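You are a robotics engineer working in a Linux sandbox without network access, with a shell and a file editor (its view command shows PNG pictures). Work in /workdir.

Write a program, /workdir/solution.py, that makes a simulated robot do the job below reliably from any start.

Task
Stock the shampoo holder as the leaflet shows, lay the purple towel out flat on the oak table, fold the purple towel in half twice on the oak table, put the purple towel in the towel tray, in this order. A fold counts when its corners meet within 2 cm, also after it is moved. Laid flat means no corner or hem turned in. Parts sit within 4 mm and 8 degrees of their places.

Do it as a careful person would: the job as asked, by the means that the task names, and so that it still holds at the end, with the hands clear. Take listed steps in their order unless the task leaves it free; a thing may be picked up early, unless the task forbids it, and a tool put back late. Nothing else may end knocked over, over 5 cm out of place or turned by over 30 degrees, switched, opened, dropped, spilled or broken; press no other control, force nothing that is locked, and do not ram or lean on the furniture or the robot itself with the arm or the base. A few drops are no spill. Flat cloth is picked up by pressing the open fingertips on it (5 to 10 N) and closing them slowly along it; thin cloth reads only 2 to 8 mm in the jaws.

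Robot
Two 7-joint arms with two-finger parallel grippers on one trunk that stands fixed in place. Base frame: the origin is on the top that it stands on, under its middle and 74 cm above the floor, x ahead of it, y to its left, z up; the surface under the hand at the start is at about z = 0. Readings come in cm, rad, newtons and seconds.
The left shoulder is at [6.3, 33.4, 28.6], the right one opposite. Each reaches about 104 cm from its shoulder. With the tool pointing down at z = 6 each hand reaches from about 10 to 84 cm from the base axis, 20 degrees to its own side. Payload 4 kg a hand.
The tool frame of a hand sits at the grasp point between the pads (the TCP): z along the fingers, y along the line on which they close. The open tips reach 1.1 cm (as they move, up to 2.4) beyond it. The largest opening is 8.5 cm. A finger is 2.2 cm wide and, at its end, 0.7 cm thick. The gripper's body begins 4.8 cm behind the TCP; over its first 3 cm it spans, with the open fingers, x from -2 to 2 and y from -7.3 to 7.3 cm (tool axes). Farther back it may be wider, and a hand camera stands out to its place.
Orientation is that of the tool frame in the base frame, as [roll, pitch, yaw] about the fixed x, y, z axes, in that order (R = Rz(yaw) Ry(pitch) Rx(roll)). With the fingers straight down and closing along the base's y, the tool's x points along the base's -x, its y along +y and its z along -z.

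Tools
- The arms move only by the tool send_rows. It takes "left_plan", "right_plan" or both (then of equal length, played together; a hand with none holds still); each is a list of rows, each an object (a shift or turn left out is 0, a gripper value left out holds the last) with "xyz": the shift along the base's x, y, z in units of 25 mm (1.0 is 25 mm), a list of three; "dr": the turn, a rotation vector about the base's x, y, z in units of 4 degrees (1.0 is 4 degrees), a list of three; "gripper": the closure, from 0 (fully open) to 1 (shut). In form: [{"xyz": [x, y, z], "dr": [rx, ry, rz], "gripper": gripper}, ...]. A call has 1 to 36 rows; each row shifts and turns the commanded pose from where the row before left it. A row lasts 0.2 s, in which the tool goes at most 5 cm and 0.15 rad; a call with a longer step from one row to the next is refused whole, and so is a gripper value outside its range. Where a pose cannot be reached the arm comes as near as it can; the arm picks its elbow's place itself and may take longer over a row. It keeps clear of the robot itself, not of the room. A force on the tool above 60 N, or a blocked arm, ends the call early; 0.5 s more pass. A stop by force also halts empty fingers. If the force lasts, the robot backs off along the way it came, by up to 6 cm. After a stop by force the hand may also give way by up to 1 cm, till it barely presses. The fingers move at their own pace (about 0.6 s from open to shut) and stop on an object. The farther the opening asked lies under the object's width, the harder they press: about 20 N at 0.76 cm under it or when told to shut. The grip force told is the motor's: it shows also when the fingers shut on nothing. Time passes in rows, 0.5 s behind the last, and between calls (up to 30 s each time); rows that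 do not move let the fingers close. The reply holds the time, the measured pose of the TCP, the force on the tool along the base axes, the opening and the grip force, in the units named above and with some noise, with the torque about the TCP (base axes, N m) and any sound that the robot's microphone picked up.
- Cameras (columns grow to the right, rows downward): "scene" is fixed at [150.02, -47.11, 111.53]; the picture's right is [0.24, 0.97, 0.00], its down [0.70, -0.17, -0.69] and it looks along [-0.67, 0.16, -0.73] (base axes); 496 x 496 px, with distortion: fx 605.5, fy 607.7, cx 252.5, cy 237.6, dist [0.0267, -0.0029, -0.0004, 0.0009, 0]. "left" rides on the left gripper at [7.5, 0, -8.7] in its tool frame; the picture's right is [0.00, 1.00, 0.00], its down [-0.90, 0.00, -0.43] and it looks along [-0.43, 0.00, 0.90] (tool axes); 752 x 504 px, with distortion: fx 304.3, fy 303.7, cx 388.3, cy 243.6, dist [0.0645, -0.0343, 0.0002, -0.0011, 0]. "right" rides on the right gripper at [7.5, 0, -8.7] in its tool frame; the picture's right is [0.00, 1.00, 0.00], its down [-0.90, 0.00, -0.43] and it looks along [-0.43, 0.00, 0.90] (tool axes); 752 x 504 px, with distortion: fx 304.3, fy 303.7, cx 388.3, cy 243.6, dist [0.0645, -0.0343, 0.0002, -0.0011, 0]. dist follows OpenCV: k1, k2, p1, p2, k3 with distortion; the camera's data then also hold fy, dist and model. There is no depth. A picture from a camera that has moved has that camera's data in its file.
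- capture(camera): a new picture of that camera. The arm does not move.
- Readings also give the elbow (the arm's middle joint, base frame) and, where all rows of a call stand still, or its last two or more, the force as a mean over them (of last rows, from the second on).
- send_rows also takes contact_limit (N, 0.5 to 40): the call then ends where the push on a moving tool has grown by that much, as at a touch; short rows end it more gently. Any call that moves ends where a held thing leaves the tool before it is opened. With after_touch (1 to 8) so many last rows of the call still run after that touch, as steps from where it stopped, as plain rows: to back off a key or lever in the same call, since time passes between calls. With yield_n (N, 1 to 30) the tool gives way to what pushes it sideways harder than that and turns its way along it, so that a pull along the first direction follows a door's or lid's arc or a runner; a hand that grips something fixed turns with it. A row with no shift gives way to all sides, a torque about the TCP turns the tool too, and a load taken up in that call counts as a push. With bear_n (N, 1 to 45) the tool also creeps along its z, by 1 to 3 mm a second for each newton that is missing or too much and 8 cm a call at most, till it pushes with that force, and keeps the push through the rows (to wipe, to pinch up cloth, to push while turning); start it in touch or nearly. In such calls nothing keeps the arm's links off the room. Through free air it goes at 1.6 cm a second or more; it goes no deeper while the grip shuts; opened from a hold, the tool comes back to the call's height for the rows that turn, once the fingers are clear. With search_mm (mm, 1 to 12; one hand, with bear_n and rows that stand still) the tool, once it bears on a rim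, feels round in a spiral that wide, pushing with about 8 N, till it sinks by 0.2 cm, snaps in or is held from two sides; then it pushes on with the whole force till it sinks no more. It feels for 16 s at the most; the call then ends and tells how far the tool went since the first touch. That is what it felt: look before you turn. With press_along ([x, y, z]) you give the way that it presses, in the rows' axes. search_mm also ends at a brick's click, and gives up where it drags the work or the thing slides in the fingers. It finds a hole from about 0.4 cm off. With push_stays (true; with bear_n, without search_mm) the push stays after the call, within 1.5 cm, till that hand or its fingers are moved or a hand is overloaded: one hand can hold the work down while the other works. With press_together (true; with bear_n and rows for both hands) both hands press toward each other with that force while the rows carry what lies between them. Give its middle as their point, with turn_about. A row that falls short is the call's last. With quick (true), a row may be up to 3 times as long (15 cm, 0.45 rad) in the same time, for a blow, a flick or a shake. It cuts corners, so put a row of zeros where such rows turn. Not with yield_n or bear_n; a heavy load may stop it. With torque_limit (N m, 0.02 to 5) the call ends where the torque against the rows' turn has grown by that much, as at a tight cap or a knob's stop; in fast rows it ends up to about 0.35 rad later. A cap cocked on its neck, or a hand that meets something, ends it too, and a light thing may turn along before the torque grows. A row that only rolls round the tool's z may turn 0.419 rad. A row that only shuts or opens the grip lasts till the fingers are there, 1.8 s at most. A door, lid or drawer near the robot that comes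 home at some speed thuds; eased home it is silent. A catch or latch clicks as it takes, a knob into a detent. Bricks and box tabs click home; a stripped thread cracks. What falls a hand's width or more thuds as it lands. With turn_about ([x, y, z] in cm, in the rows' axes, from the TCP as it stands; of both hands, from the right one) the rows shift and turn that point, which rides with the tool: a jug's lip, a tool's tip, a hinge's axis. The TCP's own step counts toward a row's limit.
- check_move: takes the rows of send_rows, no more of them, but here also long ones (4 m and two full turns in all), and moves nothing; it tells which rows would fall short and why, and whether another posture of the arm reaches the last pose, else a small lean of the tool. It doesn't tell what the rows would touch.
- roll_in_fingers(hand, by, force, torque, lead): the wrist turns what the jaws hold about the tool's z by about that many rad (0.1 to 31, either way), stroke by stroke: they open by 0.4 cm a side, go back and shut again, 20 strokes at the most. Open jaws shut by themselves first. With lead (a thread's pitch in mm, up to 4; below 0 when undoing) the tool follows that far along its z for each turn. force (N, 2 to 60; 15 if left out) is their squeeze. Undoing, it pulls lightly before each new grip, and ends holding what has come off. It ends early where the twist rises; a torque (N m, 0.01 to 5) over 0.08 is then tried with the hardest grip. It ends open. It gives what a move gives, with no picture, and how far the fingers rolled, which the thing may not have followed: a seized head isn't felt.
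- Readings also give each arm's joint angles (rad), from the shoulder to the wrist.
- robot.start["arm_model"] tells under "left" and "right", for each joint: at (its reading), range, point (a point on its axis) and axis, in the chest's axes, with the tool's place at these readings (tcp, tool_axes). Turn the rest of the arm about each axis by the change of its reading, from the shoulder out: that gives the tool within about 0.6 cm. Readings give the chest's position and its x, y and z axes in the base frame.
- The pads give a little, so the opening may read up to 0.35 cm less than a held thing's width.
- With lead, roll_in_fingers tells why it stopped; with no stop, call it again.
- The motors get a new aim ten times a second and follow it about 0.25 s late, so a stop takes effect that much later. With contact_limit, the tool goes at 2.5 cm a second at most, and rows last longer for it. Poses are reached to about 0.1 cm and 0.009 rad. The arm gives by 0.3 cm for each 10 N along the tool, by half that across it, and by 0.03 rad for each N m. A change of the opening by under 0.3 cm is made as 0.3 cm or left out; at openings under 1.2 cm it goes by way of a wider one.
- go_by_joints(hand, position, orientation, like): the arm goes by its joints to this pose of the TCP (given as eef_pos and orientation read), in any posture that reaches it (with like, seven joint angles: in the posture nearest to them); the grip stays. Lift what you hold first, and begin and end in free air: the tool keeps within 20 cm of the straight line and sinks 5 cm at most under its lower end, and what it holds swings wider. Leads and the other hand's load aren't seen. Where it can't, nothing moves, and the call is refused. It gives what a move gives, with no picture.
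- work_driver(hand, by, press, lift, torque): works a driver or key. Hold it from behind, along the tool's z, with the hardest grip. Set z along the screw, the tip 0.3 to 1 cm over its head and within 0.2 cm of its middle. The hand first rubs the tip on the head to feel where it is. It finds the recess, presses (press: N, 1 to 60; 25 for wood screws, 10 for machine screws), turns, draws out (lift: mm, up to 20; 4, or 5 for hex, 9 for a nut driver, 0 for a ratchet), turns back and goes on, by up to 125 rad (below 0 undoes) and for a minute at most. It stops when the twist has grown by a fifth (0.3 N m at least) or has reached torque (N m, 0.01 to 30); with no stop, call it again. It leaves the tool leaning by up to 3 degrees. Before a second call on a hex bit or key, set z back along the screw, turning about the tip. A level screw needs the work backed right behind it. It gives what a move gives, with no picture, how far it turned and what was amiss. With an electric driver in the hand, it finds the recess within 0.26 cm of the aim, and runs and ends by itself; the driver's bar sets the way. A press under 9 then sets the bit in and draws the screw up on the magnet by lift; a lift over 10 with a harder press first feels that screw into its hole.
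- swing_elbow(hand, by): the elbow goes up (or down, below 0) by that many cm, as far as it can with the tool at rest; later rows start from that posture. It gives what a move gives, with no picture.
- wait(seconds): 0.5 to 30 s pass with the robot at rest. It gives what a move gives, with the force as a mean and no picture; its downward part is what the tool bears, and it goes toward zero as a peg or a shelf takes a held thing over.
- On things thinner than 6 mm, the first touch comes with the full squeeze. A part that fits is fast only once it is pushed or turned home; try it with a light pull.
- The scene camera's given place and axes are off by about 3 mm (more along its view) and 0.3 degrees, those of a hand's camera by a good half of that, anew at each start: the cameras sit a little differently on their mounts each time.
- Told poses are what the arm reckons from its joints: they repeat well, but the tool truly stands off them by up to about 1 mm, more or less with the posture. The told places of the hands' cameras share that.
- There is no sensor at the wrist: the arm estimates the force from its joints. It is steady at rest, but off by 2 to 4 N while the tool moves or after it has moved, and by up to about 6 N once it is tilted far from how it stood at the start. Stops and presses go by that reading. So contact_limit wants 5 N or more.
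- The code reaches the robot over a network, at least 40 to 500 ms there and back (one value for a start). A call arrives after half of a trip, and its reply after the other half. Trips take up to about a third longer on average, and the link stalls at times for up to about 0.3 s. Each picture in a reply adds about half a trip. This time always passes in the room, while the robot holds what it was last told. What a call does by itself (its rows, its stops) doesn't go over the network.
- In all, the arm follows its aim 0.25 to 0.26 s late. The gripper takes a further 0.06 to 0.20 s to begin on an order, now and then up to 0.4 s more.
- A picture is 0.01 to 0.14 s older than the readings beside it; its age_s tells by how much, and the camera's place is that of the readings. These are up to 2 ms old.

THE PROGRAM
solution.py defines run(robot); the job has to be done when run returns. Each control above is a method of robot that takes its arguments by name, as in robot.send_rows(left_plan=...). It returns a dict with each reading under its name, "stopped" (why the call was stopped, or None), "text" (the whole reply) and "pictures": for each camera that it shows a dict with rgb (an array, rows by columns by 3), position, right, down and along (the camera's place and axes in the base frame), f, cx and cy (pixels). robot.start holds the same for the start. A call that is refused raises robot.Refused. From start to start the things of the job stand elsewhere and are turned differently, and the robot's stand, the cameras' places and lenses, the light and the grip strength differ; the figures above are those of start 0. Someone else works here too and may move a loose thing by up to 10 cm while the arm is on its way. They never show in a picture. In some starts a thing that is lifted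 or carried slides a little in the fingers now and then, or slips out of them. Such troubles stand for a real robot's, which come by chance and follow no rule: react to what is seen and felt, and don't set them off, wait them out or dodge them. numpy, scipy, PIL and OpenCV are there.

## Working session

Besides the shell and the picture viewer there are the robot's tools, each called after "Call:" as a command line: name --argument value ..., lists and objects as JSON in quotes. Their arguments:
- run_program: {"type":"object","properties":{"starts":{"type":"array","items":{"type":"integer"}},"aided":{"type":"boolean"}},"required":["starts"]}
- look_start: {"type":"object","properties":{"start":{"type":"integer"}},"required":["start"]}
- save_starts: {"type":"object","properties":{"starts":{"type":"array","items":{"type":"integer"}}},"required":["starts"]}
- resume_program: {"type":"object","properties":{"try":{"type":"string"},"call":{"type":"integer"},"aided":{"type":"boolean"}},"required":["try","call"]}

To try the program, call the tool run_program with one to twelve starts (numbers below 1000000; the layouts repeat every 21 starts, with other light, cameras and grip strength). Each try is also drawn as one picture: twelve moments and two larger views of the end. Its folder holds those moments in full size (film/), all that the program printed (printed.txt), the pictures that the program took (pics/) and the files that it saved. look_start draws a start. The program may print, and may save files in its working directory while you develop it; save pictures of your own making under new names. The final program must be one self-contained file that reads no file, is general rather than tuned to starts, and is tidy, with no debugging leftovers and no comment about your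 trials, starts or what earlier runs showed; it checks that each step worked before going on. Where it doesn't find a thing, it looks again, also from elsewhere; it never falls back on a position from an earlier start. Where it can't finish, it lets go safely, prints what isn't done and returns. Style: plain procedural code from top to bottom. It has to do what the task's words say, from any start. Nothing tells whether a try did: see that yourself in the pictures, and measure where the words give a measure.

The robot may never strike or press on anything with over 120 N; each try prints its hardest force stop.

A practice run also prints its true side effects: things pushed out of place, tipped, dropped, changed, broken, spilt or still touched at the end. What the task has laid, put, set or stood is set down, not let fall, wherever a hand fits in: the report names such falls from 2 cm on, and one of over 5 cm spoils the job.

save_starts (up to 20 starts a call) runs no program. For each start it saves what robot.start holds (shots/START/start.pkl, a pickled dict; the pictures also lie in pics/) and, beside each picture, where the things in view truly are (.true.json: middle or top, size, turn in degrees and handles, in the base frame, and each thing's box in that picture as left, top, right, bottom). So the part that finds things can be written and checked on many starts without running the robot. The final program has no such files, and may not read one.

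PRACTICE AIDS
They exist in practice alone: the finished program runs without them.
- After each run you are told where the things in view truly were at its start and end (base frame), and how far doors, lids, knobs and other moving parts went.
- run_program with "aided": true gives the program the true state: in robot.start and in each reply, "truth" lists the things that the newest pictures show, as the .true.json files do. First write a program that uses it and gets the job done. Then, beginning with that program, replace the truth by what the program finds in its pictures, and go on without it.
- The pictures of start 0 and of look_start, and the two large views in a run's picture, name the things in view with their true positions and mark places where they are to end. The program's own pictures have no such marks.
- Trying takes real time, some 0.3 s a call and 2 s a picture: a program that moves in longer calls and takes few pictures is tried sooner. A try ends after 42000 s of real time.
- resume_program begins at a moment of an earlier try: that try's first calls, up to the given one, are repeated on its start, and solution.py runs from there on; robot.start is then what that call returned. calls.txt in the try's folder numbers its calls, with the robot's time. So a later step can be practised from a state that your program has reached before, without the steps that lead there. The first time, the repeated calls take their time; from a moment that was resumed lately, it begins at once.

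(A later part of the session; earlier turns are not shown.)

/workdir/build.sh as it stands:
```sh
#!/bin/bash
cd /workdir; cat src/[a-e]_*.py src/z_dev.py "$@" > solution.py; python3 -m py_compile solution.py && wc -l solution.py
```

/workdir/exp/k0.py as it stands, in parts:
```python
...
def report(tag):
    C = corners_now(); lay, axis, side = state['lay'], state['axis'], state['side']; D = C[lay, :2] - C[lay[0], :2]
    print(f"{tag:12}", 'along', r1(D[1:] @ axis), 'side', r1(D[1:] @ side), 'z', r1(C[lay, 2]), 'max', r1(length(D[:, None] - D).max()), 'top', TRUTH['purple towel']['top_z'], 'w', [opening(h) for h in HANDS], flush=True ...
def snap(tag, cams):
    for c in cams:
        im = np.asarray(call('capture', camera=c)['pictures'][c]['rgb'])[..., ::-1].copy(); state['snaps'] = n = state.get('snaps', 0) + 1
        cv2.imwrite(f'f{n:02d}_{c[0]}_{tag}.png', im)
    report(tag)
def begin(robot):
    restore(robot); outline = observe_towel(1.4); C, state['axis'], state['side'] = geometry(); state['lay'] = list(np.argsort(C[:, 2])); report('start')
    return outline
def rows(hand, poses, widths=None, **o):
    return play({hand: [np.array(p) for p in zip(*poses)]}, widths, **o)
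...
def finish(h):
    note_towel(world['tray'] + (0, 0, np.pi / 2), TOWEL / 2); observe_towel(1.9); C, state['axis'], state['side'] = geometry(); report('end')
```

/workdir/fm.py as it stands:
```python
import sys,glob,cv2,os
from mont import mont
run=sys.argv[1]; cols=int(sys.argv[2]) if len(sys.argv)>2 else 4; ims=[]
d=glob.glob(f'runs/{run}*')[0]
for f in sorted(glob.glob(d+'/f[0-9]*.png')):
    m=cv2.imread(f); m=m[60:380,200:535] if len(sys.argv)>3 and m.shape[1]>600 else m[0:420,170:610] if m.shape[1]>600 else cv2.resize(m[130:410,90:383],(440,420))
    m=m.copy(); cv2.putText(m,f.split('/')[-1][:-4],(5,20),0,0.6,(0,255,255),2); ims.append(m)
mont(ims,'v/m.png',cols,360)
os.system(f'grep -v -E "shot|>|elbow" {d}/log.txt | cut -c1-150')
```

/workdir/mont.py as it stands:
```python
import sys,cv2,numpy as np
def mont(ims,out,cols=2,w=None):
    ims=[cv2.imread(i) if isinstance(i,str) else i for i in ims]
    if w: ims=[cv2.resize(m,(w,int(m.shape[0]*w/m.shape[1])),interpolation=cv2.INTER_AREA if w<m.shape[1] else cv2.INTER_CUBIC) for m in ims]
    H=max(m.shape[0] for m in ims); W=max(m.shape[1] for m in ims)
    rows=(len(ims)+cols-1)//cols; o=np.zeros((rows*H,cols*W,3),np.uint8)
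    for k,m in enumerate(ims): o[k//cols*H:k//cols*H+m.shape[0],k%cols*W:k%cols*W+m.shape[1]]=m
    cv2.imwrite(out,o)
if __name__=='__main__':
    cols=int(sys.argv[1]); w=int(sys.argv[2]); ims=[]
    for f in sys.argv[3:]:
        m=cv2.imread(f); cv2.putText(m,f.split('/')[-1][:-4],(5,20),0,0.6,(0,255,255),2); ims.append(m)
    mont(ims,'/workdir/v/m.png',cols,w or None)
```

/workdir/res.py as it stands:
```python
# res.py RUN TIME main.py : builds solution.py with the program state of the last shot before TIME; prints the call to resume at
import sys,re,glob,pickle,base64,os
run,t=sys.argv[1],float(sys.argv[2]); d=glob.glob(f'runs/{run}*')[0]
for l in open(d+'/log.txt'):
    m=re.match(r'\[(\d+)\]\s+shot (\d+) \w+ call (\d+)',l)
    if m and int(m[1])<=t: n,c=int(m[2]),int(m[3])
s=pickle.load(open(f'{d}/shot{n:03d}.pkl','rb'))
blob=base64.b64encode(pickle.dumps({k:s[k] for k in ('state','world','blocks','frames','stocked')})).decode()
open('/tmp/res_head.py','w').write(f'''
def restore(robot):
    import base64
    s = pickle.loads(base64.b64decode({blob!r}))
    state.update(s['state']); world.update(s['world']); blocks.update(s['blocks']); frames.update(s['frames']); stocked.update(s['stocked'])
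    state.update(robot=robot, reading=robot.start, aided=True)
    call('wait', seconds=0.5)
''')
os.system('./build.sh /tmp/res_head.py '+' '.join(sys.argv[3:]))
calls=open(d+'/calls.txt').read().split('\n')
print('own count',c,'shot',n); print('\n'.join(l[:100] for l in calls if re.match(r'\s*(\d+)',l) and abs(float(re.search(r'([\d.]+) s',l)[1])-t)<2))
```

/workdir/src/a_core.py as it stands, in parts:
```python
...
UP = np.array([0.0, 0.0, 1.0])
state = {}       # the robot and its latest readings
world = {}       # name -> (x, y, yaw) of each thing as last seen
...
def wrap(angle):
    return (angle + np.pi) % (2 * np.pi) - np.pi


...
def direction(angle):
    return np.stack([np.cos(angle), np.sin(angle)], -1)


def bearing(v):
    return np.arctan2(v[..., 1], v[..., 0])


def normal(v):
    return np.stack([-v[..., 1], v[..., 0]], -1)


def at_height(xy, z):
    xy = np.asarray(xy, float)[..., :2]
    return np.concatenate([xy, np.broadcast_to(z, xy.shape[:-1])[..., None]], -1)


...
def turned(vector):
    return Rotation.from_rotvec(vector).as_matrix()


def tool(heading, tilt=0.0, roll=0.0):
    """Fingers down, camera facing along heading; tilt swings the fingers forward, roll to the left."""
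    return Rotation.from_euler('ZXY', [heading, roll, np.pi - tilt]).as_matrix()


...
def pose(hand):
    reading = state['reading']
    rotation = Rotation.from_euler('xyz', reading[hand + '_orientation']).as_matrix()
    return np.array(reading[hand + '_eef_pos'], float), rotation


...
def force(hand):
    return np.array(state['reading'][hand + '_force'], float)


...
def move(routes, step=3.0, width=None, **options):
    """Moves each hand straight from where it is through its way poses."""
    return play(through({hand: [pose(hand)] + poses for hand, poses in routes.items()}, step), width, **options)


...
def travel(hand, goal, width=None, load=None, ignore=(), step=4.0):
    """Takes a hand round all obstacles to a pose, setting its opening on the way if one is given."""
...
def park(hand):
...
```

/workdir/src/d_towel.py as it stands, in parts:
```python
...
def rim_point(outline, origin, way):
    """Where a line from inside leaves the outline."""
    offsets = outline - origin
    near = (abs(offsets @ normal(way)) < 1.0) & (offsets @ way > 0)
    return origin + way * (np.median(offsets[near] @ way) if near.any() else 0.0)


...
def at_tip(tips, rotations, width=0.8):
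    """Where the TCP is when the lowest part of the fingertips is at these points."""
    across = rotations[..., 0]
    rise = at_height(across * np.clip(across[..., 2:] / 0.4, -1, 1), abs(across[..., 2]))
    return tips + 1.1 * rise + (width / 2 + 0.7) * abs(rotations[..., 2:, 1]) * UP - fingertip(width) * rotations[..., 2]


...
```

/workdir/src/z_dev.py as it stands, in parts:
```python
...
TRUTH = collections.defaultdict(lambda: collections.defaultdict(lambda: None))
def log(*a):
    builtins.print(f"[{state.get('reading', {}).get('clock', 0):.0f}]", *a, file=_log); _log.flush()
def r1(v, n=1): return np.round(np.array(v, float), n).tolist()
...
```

```bash
cd /workdir && python3 fm.py 045 5
```

```text
[294] towel [37.36, 29.33, 1.46] [22.3, 13.45] area 0.252 1 T [[42.2, 17.4, 0.8], [42.8, 17.8, 0.3], [42.4, 18.8, 2.1], [42.3, 17.4, 1.5]] open 0.27 t
start        along [0.5, 0.5, -0.9] side [-0.6, -0.5, -0.5] z [0.3, 0.8, 1.5, 2.1] max 1.4 top 3.4 w [8.51, 5.52]
[294] left 5.5 [[-0.39, 0.18], [-0.2, 0.0], [-0.0, 0.0], [-0.0, 0.0], [-0.0, 0.0], [-0.0, 0.0], [-0.0, -0.2], [-0.0, -0.39]]
[298] pinch left [30.7, 27.1] [0.99, -0.11] tilt -0.39 shift -0.45 1.0
[306]    shut True -0.25 1.29 [-2.6, -1.0, 10.8]
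shut         along [0.5, 0.5, -0.9] side [-0.6, -0.5, -0.2] z [0.3, 0.8, 1.4, 2.0] max 1.4 top 5.2 w [1.29, 5.52]
lift         along [1.8, 1.7, 0.5] side [2.3, 3.2, 4.1] z [0.6, 3.9, 4.4, 4.3] max 4.1 top 14.5 w [1.15, 5.52]
up           along [1.7, 1.6, 0.3] side [2.9, 4.0, 5.0] z [5.9, 8.9, 9.7, 9.5] max 5.0 top 19.6 w [1.15, 5.52]
touch        along [1.5, 1.5, 0.1] side [2.9, 3.9, 4.8] z [2.1, 5.1, 5.9, 5.7] max 4.9 top 15.8 w [1.15, 5.52]
low          along [1.6, 1.3, 0.4] side [0.1, 0.7, 2.0] z [0.3, 0.7, 0.9, 1.1] max 2.2 top 10.8 w [1.15, 5.52]
down         along [1.7, 1.3, 0.1] side [0.2, 0.8, 1.7] z [0.3, 0.7, 1.1, 2.0] max 2.2 top 8.5 w [1.15, 5.52]
[319]    laid [1.15] T [[49.0, 21.1, 0.7], [49.0, 22.8, 0.3], [50.7, 22.5, 2.0], [49.6, 21.4, 1.1]] open 0.17 top 8.5 gaps 01:1.7 32:1.6 03:0.7 12:1.7
free         along [1.7, 1.3, 0.4] side [-0.1, 0.6, 1.5] z [0.3, 0.8, 1.2, 1.7] max 2.0 top 6.8 w [6.99, 5.52]
[325] towel [48.7, 31.84, 1.0] [18.56, 14.38] area 0.218 1 T [[48.6, 20.4, 0.8], [48.9, 22.1, 0.3], [50.3, 21.5, 1.7], [49.3, 20.7, 1.2]] open 0.22 to
end          along [1.7, 1.3, 0.4] side [-0.1, 0.6, 1.5] z [0.3, 0.8, 1.2, 1.7] max 2.0 top 6.8 w [8.51, 5.52]
```

View /workdir/v/m.png

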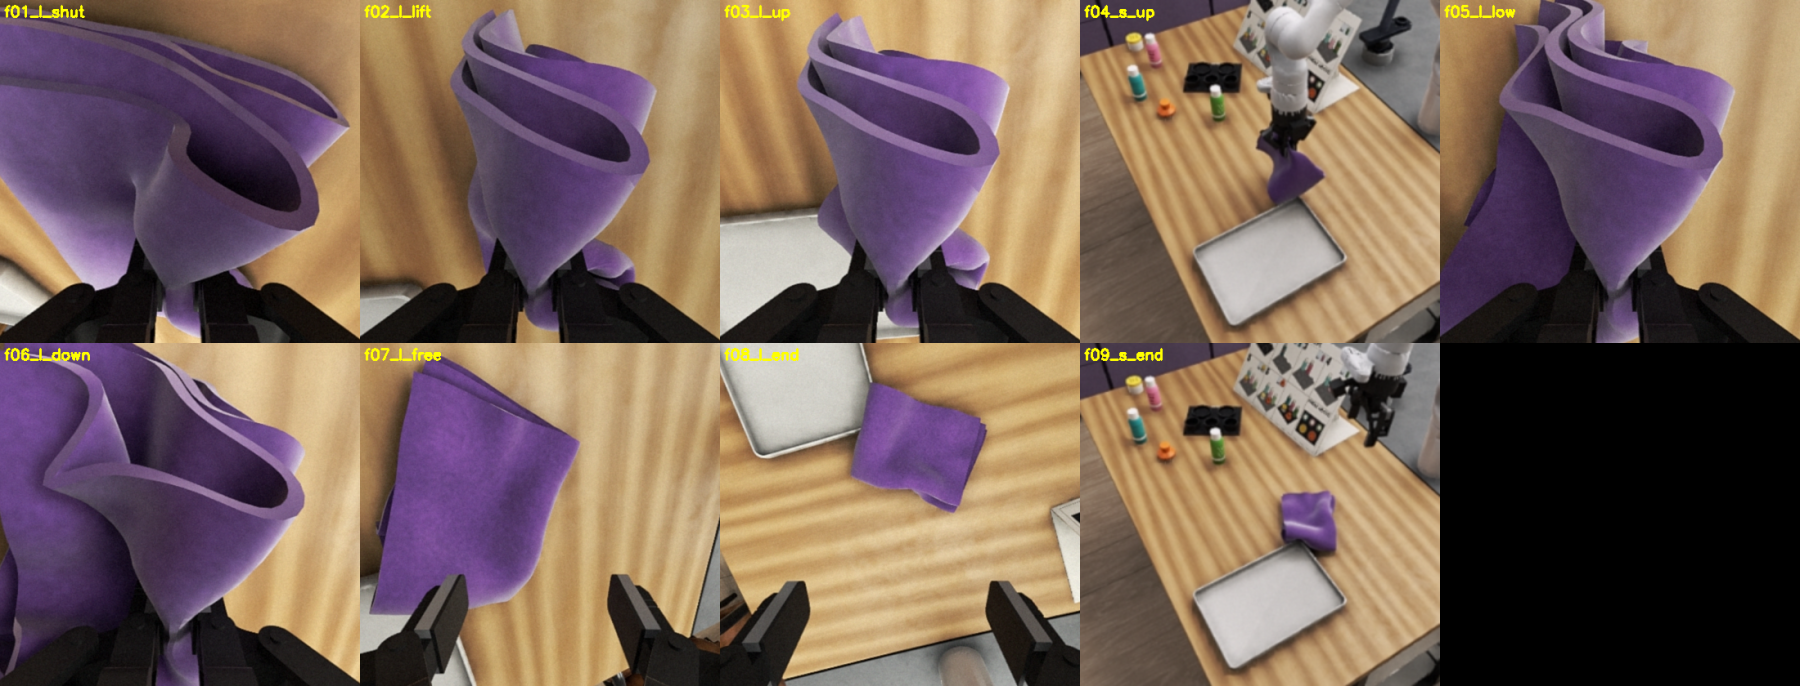

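```bash
cd /workdir && cat > exp/k14.py <<'EOF'
W0, IN, MARGIN, Z = 6.0, 4.5, 2.0, 0.9
def run(robot):
    try:
        outline = begin(robot); axis, side = state['axis'], state['side']; c = world['towel'][:2].copy(); A = 'left'
        flank = rim_point(outline, c + 7 * axis, side); end = rim_point(outline, flank - IN * side, axis); R0 = tool(bearing(-side))
        def ruck(g, z, end=end, axis=axis, R=R0, roll=0.0):
            g = max(g, 1.8); R = turned(-roll * at_height(normal(axis), 0.0)) @ R
            return at_tip(at_height(end - (MARGIN + g / 2) * axis, z), R, g), R
        park('right'); travel(A, ruck(W0, 8.0), W0); move({A: [ruck(W0, 2.8)]}, 1.5); f0 = force(A)
        move({A: [ruck(W0, Z)]}, 0.4); log(r1(force(A) - f0)); report('pressed')
        gaps = np.r_[np.arange(W0 - 0.5, 0, -0.5), 0, 0]; rows(A, [ruck(g, Z) for g in gaps], gaps); log(r1(force(A) - f0)); snap('shut', [A])
        move({A: [ruck(0, 6.0, end - axis), ruck(0, 15.0, end - 8 * axis), ruck(0, 22.0, end - 13 * axis)]}, 1.5); snap('up', [A]); log(TRUTH['purple towel']['centre'], r1(pose(A)[0]))
        tray = world['tray']; axis2 = -direction(tray[2] + np.pi / 2) * np.sign(direction(tray[2] + np.pi / 2)[0]); spin = turned(wrap(bearing(axis2) - bearing(axis)) * UP)
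        side2 = spin[:2, :2] @ side; end2 = tray[:2] + (11.0 - (W0 - 1.8)) * axis2 + 1.0 * side2
        there = lambda g, z, s=0, roll=0.0: ruck(g, z, end2 + s * axis2, axis2, spin @ R0, roll)
        move({A: [there(0, 22.0, -16)]}, 2.0); state['axis'], state['side'] = axis2, side2; snap('over', ['scene']); log(TRUTH['purple towel']['centre'], r1(pose(A)[0]))
        move({A: [there(0, 17, -15), there(0, 10, -4), there(0, 6.0, 1.5, 0.3)]}, 1.2); snap('half', [A])
        move({A: [there(0, 3.2, 0.8, 0.3)]}, 0.6); snap('low', [A])
        move({A: [there(0, Z + 0.8, 0)]}, 0.5); log(r1(force(A) - f0)); snap('down', [A])
        gaps = np.r_[np.arange(2.0, W0 + 0.6, 0.5)]; rows(A, [there(g, Z + 0.8 + 0.15 * (g - 2), g - 1.8) for g in gaps], gaps); log(r1(force(A) - f0)); snap('open', [A])
        move({A: [there(gaps[-1], 9.0, gaps[-1] - 1.8)]}, 1.0); snap('free', [A]); finish(A); snap('end', [A])
    except Exception: log(traceback.format_exc())
EOF
python3 res.py 029_start13 291 exp/k0.py exp/k14.py >/dev/null
```

```text
(no output)
```

Call:
resume_program --try "029_start13" --call 136 --aided true

```text
start 13: the program ran to its end; ended at 340 s after 43 calls; force stops 0; side effects: none; picture: runs/046_start13/film.png
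truly, at the start (base frame, cm): shampoo holder middle [51.8, -18.1, 1.5], turned -31.0 degrees; small shampoo bottle middle [74.7, -21.3, 5.8], turned 55.0 degrees; small rinse bottle middle [65.0, -33.8, 5.8], turned 133.0 degrees; scalp tonic bottle middle [58.0, -1.1, 5.8], turned -32.0 degrees; small mask tub middle [67.5, -46.5, 2.1], turned -95.0 degrees; scalp brush middle [70.4, -10.6, 2.4], turned 153.0 degrees; purple towel middle [61.2, 14.9, 2.1], its own corners [[64.0, 16.3, 0.3], [70.8, 10.0, 1.8], [69.2, 9.5, 4.8], [44.6, 10.6, 0.7]], 30% lying open; oak table top [49.8, 9.0, 0.0], turned 90.0 degrees; towel tray top [68.0, 45.5, 0.5], turned 90.0 degrees; shampoo holder leaflet middle [26.7, -9.9, 13.3], turned 97.0 degrees
truly, at the end (base frame, cm): shampoo holder middle [51.8, -18.1, 1.5], turned -31.0 degrees; small shampoo bottle middle [74.7, -21.3, 5.8], turned 55.0 degrees; small rinse bottle middle [65.0, -33.8, 5.8], turned 133.0 degrees; scalp tonic bottle middle [58.0, -1.1, 5.8], turned -32.0 degrees; small mask tub middle [67.5, -46.5, 2.1], turned -95.0 degrees; scalp brush middle [70.4, -10.6, 2.4], turned 153.0 degrees; purple towel middle [66.2, 45.7, 2.4], its own corners [[57.8, 41.5, 0.7], [60.2, 40.4, 0.7], [58.2, 41.1, 2.5], [57.3, 41.2, 1.2]], 21% lying open; oak table top [49.8, 9.0, 0.0], turned 90.0 degrees; towel tray top [68.0, 45.5, 0.5], turned 90.0 degrees; towel tray middle [68.0, 45.5, 1.1], turned 90.0 degrees
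```

```bash
cd /workdir && python3 fm.py 046 5
```

```text
[294] towel [37.36, 29.33, 1.46] [22.3, 13.45] area 0.252 1 T [[42.2, 17.4, 0.8], [42.8, 17.8, 0.3], [42.4, 18.8, 2.1], [42.3, 17.4, 1.5]] open 0.27 t
start        along [0.5, 0.5, -0.9] side [-0.6, -0.5, -0.5] z [0.3, 0.8, 1.5, 2.1] max 1.4 top 3.4 w [8.51, 5.52]
[300] [-2.7, 0.2, 14.6]
pressed      along [0.4, 0.5, -0.7] side [-0.7, -0.6, -0.8] z [0.3, 1.0, 1.6, 2.1] max 1.2 top 3.4 w [5.2, 5.52]
[304] [0.9, 6.0, 20.1]
shut         along [0.5, 0.8, -0.4] side [-0.6, -0.7, -1.2] z [0.3, 0.7, 1.4, 1.9] max 1.2 top 3.9 w [1.45, 5.52]
up           along [2.2, 3.3, 2.3] side [-1.1, -0.9, -1.4] z [17.0, 17.5, 18.8, 21.4] max 3.5 top 24.2 w [1.36, 5.52]
[309] [38.6, 34.7, 15.9] [39.8, 33.7, 23.7]
over         along [1.8, 3.0, 2.7] side [-0.7, -0.1, -0.8] z [16.4, 17.3, 18.6, 21.8] max 3.0 top 24.5 w [1.15, 5.52]
[314] [74.2, 44.4, 15.7] [73.8, 43.0, 24.1]
half         along [1.8, 3.0, 2.8] side [-0.7, -0.1, -0.9] z [15.9, 16.8, 18.1, 21.3] max 3.0 top 24.0 w [1.15, 5.52]
low          along [0.7, 0.9, -1.0] side [-0.5, -0.3, -0.4] z [0.9, 3.0, 3.7, 4.4] max 1.9 top 7.2 w [1.08, 5.52]
[326] [-7.0, -0.6, 19.2]
down         along [0.3, 0.2, -1.6] side [-0.6, -0.3, -0.2] z [0.7, 2.6, 3.5, 3.1] max 1.9 top 7.1 w [1.03, 5.52]
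[329] [2.4, -2.3, 9.1]
open         along [2.3, 2.8, 1.6] side [-1.2, -0.6, -0.7] z [0.7, 0.7, 1.2, 2.5] max 2.9 top 6.6 w [6.44, 5.52]
free         along [2.4, 2.9, 2.0] side [-1.1, -0.8, -0.6] z [0.7, 0.7, 1.2, 2.5] max 3.0 top 6.0 w [6.55, 5.52]
[339] towel [66.37, 46.13, 2.91] [18.57, 14.26] area 0.213 1 T [[57.8, 41.5, 0.7], [60.2, 40.4, 0.7], [58.2, 41.1, 2.5], [57.3, 41.2, 1.2]] open 0.21 
end          along [2.6, 3.0, 2.1] side [-0.5, -0.1, -0.2] z [0.7, 0.7, 1.2, 2.5] max 3.0 top 6.0 w [8.51, 5.52]
end          along [2.6, 3.0, 2.1] side [-0.5, -0.1, -0.2] z [0.7, 0.7, 1.2, 2.5] max 3.0 top 6.0 w [8.51, 5.52]
```

```bash
cd /workdir && ls && wc -l src/*.py && cat runs/046*/log.txt | tail -40 && cat build.sh
```

```text
__pycache__
build.sh
ca.py
cb.py
cc.py
colstat.py
crop.py
dev.py
exp
fa.py
fm.py
la.py
lg.sh
lib0.py
maps.py
mont.py
pa.py
pics
res.py
runs
shots
solution.py
src
start0
sv.py
t_col.py
t_core.py
t_dim.py
t_dim2.py
t_dim3.py
t_elb.py
t_f.py
t_f2.py
t_hand.py
t_hold.py
t_hold2.py
t_hold3.py
t_k4.py
t_k9.py
t_leaf.py
t_nad.py
t_or.py
t_see.py
t_see2.py
t_slide.py
t_sp.py
t_sv.py
t_sv2.py
t_tr.py
t_tw.py
t_tw2.py
t_tw3.py
t_v.py
tab.py
tw.py
v
worlds.pkl
worlds.py
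  364 src/a_core.py
  367 src/b_see.py
  351 src/c_stock.py
  566 src/d_towel.py
   52 src/z_dev.py
 1700 total
[294]    shot 30 left call 139
[294] towel [37.36, 29.33, 1.46] [22.3, 13.45] area 0.252 1 T [[42.2, 17.4, 0.8], [42.8, 17.8, 0.3], [42.4, 18.8, 2.1], [42.3, 17.4, 1.5]] open 0.27 top 3.4 gaps 01:0.7 32:1.4 03:0.1 12:1.1 02:1.4 13:0.6
start        along [0.5, 0.5, -0.9] side [-0.6, -0.5, -0.5] z [0.3, 0.8, 1.5, 2.1] max 1.4 top 3.4 w [8.51, 5.52]
[300] [-2.7, 0.2, 14.6]
pressed      along [0.4, 0.5, -0.7] side [-0.7, -0.6, -0.8] z [0.3, 1.0, 1.6, 2.1] max 1.2 top 3.4 w [5.2, 5.52]
[304] [0.9, 6.0, 20.1]
shut         along [0.5, 0.8, -0.4] side [-0.6, -0.7, -1.2] z [0.3, 0.7, 1.4, 1.9] max 1.2 top 3.9 w [1.45, 5.52]
up           along [2.2, 3.3, 2.3] side [-1.1, -0.9, -1.4] z [17.0, 17.5, 18.8, 21.4] max 3.5 top 24.2 w [1.36, 5.52]
[309] [38.6, 34.7, 15.9] [39.8, 33.7, 23.7]
[314]    > 153 left hand out of reach, approached as far as the arm can: row 18 (row 18: joint 4 at its end (1 is at the shoulder); short by 0.6 cm and 0.017 rad)
over         along [1.8, 3.0, 2.7] side [-0.7, -0.1, -0.8] z [16.4, 17.3, 18.6, 21.8] max 3.0 top 24.5 w [1.15, 5.52]
[314] [74.2, 44.4, 15.7] [73.8, 43.0, 24.1]
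[316]    > 156 left hand out of reach, approached as far as the arm can: row 1 (row 1: joint 4 at its end (1 is at the shoulder); short by 0.5 cm and 0.017 rad)
half         along [1.8, 3.0, 2.8] side [-0.7, -0.1, -0.9] z [15.9, 16.8, 18.1, 21.3] max 3.0 top 24.0 w [1.15, 5.52]
low          along [0.7, 0.9, -1.0] side [-0.5, -0.3, -0.4] z [0.9, 3.0, 3.7, 4.4] max 1.9 top 7.2 w [1.08, 5.52]
[326] [-7.0, -0.6, 19.2]
down         along [0.3, 0.2, -1.6] side [-0.6, -0.3, -0.2] z [0.7, 2.6, 3.5, 3.1] max 1.9 top 7.1 w [1.03, 5.52]
[329] [2.4, -2.3, 9.1]
open         along [2.3, 2.8, 1.6] side [-1.2, -0.6, -0.7] z [0.7, 0.7, 1.2, 2.5] max 2.9 top 6.6 w [6.44, 5.52]
[331]    > 168 stopped in row 5 (left hand): the held thing left the tool; the commanded pose is now the measured one
free         along [2.4, 2.9, 2.0] side [-1.1, -0.8, -0.6] z [0.7, 0.7, 1.2, 2.5] max 3.0 top 6.0 w [6.55, 5.52]
[336]    elbow [-3.1, 11.3, 3.5] [-0.9, 4.9, 0.6] 1.8
[339]    shot 31 left call 174
[339] towel [66.37, 46.13, 2.91] [18.57, 14.26] area 0.213 1 T [[57.8, 41.5, 0.7], [60.2, 40.4, 0.7], [58.2, 41.1, 2.5], [57.3, 41.2, 1.2]] open 0.21 top 6.0 gaps 01:2.6 32:0.9 03:0.6 12:2.1 02:0.6 13:3.0
end          along [2.6, 3.0, 2.1] side [-0.5, -0.1, -0.2] z [0.7, 0.7, 1.2, 2.5] max 3.0 top 6.0 w [8.51, 5.52]
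end          along [2.6, 3.0, 2.1] side [-0.5, -0.1, -0.2] z [0.7, 0.7, 1.2, 2.5] max 3.0 top 6.0 w [8.51, 5.52]
#!/bin/bash
cd /workdir; cat src/[a-e]_*.py src/z_dev.py "$@" > solution.py; python3 -m py_compile solution.py && wc -l solution.py
```

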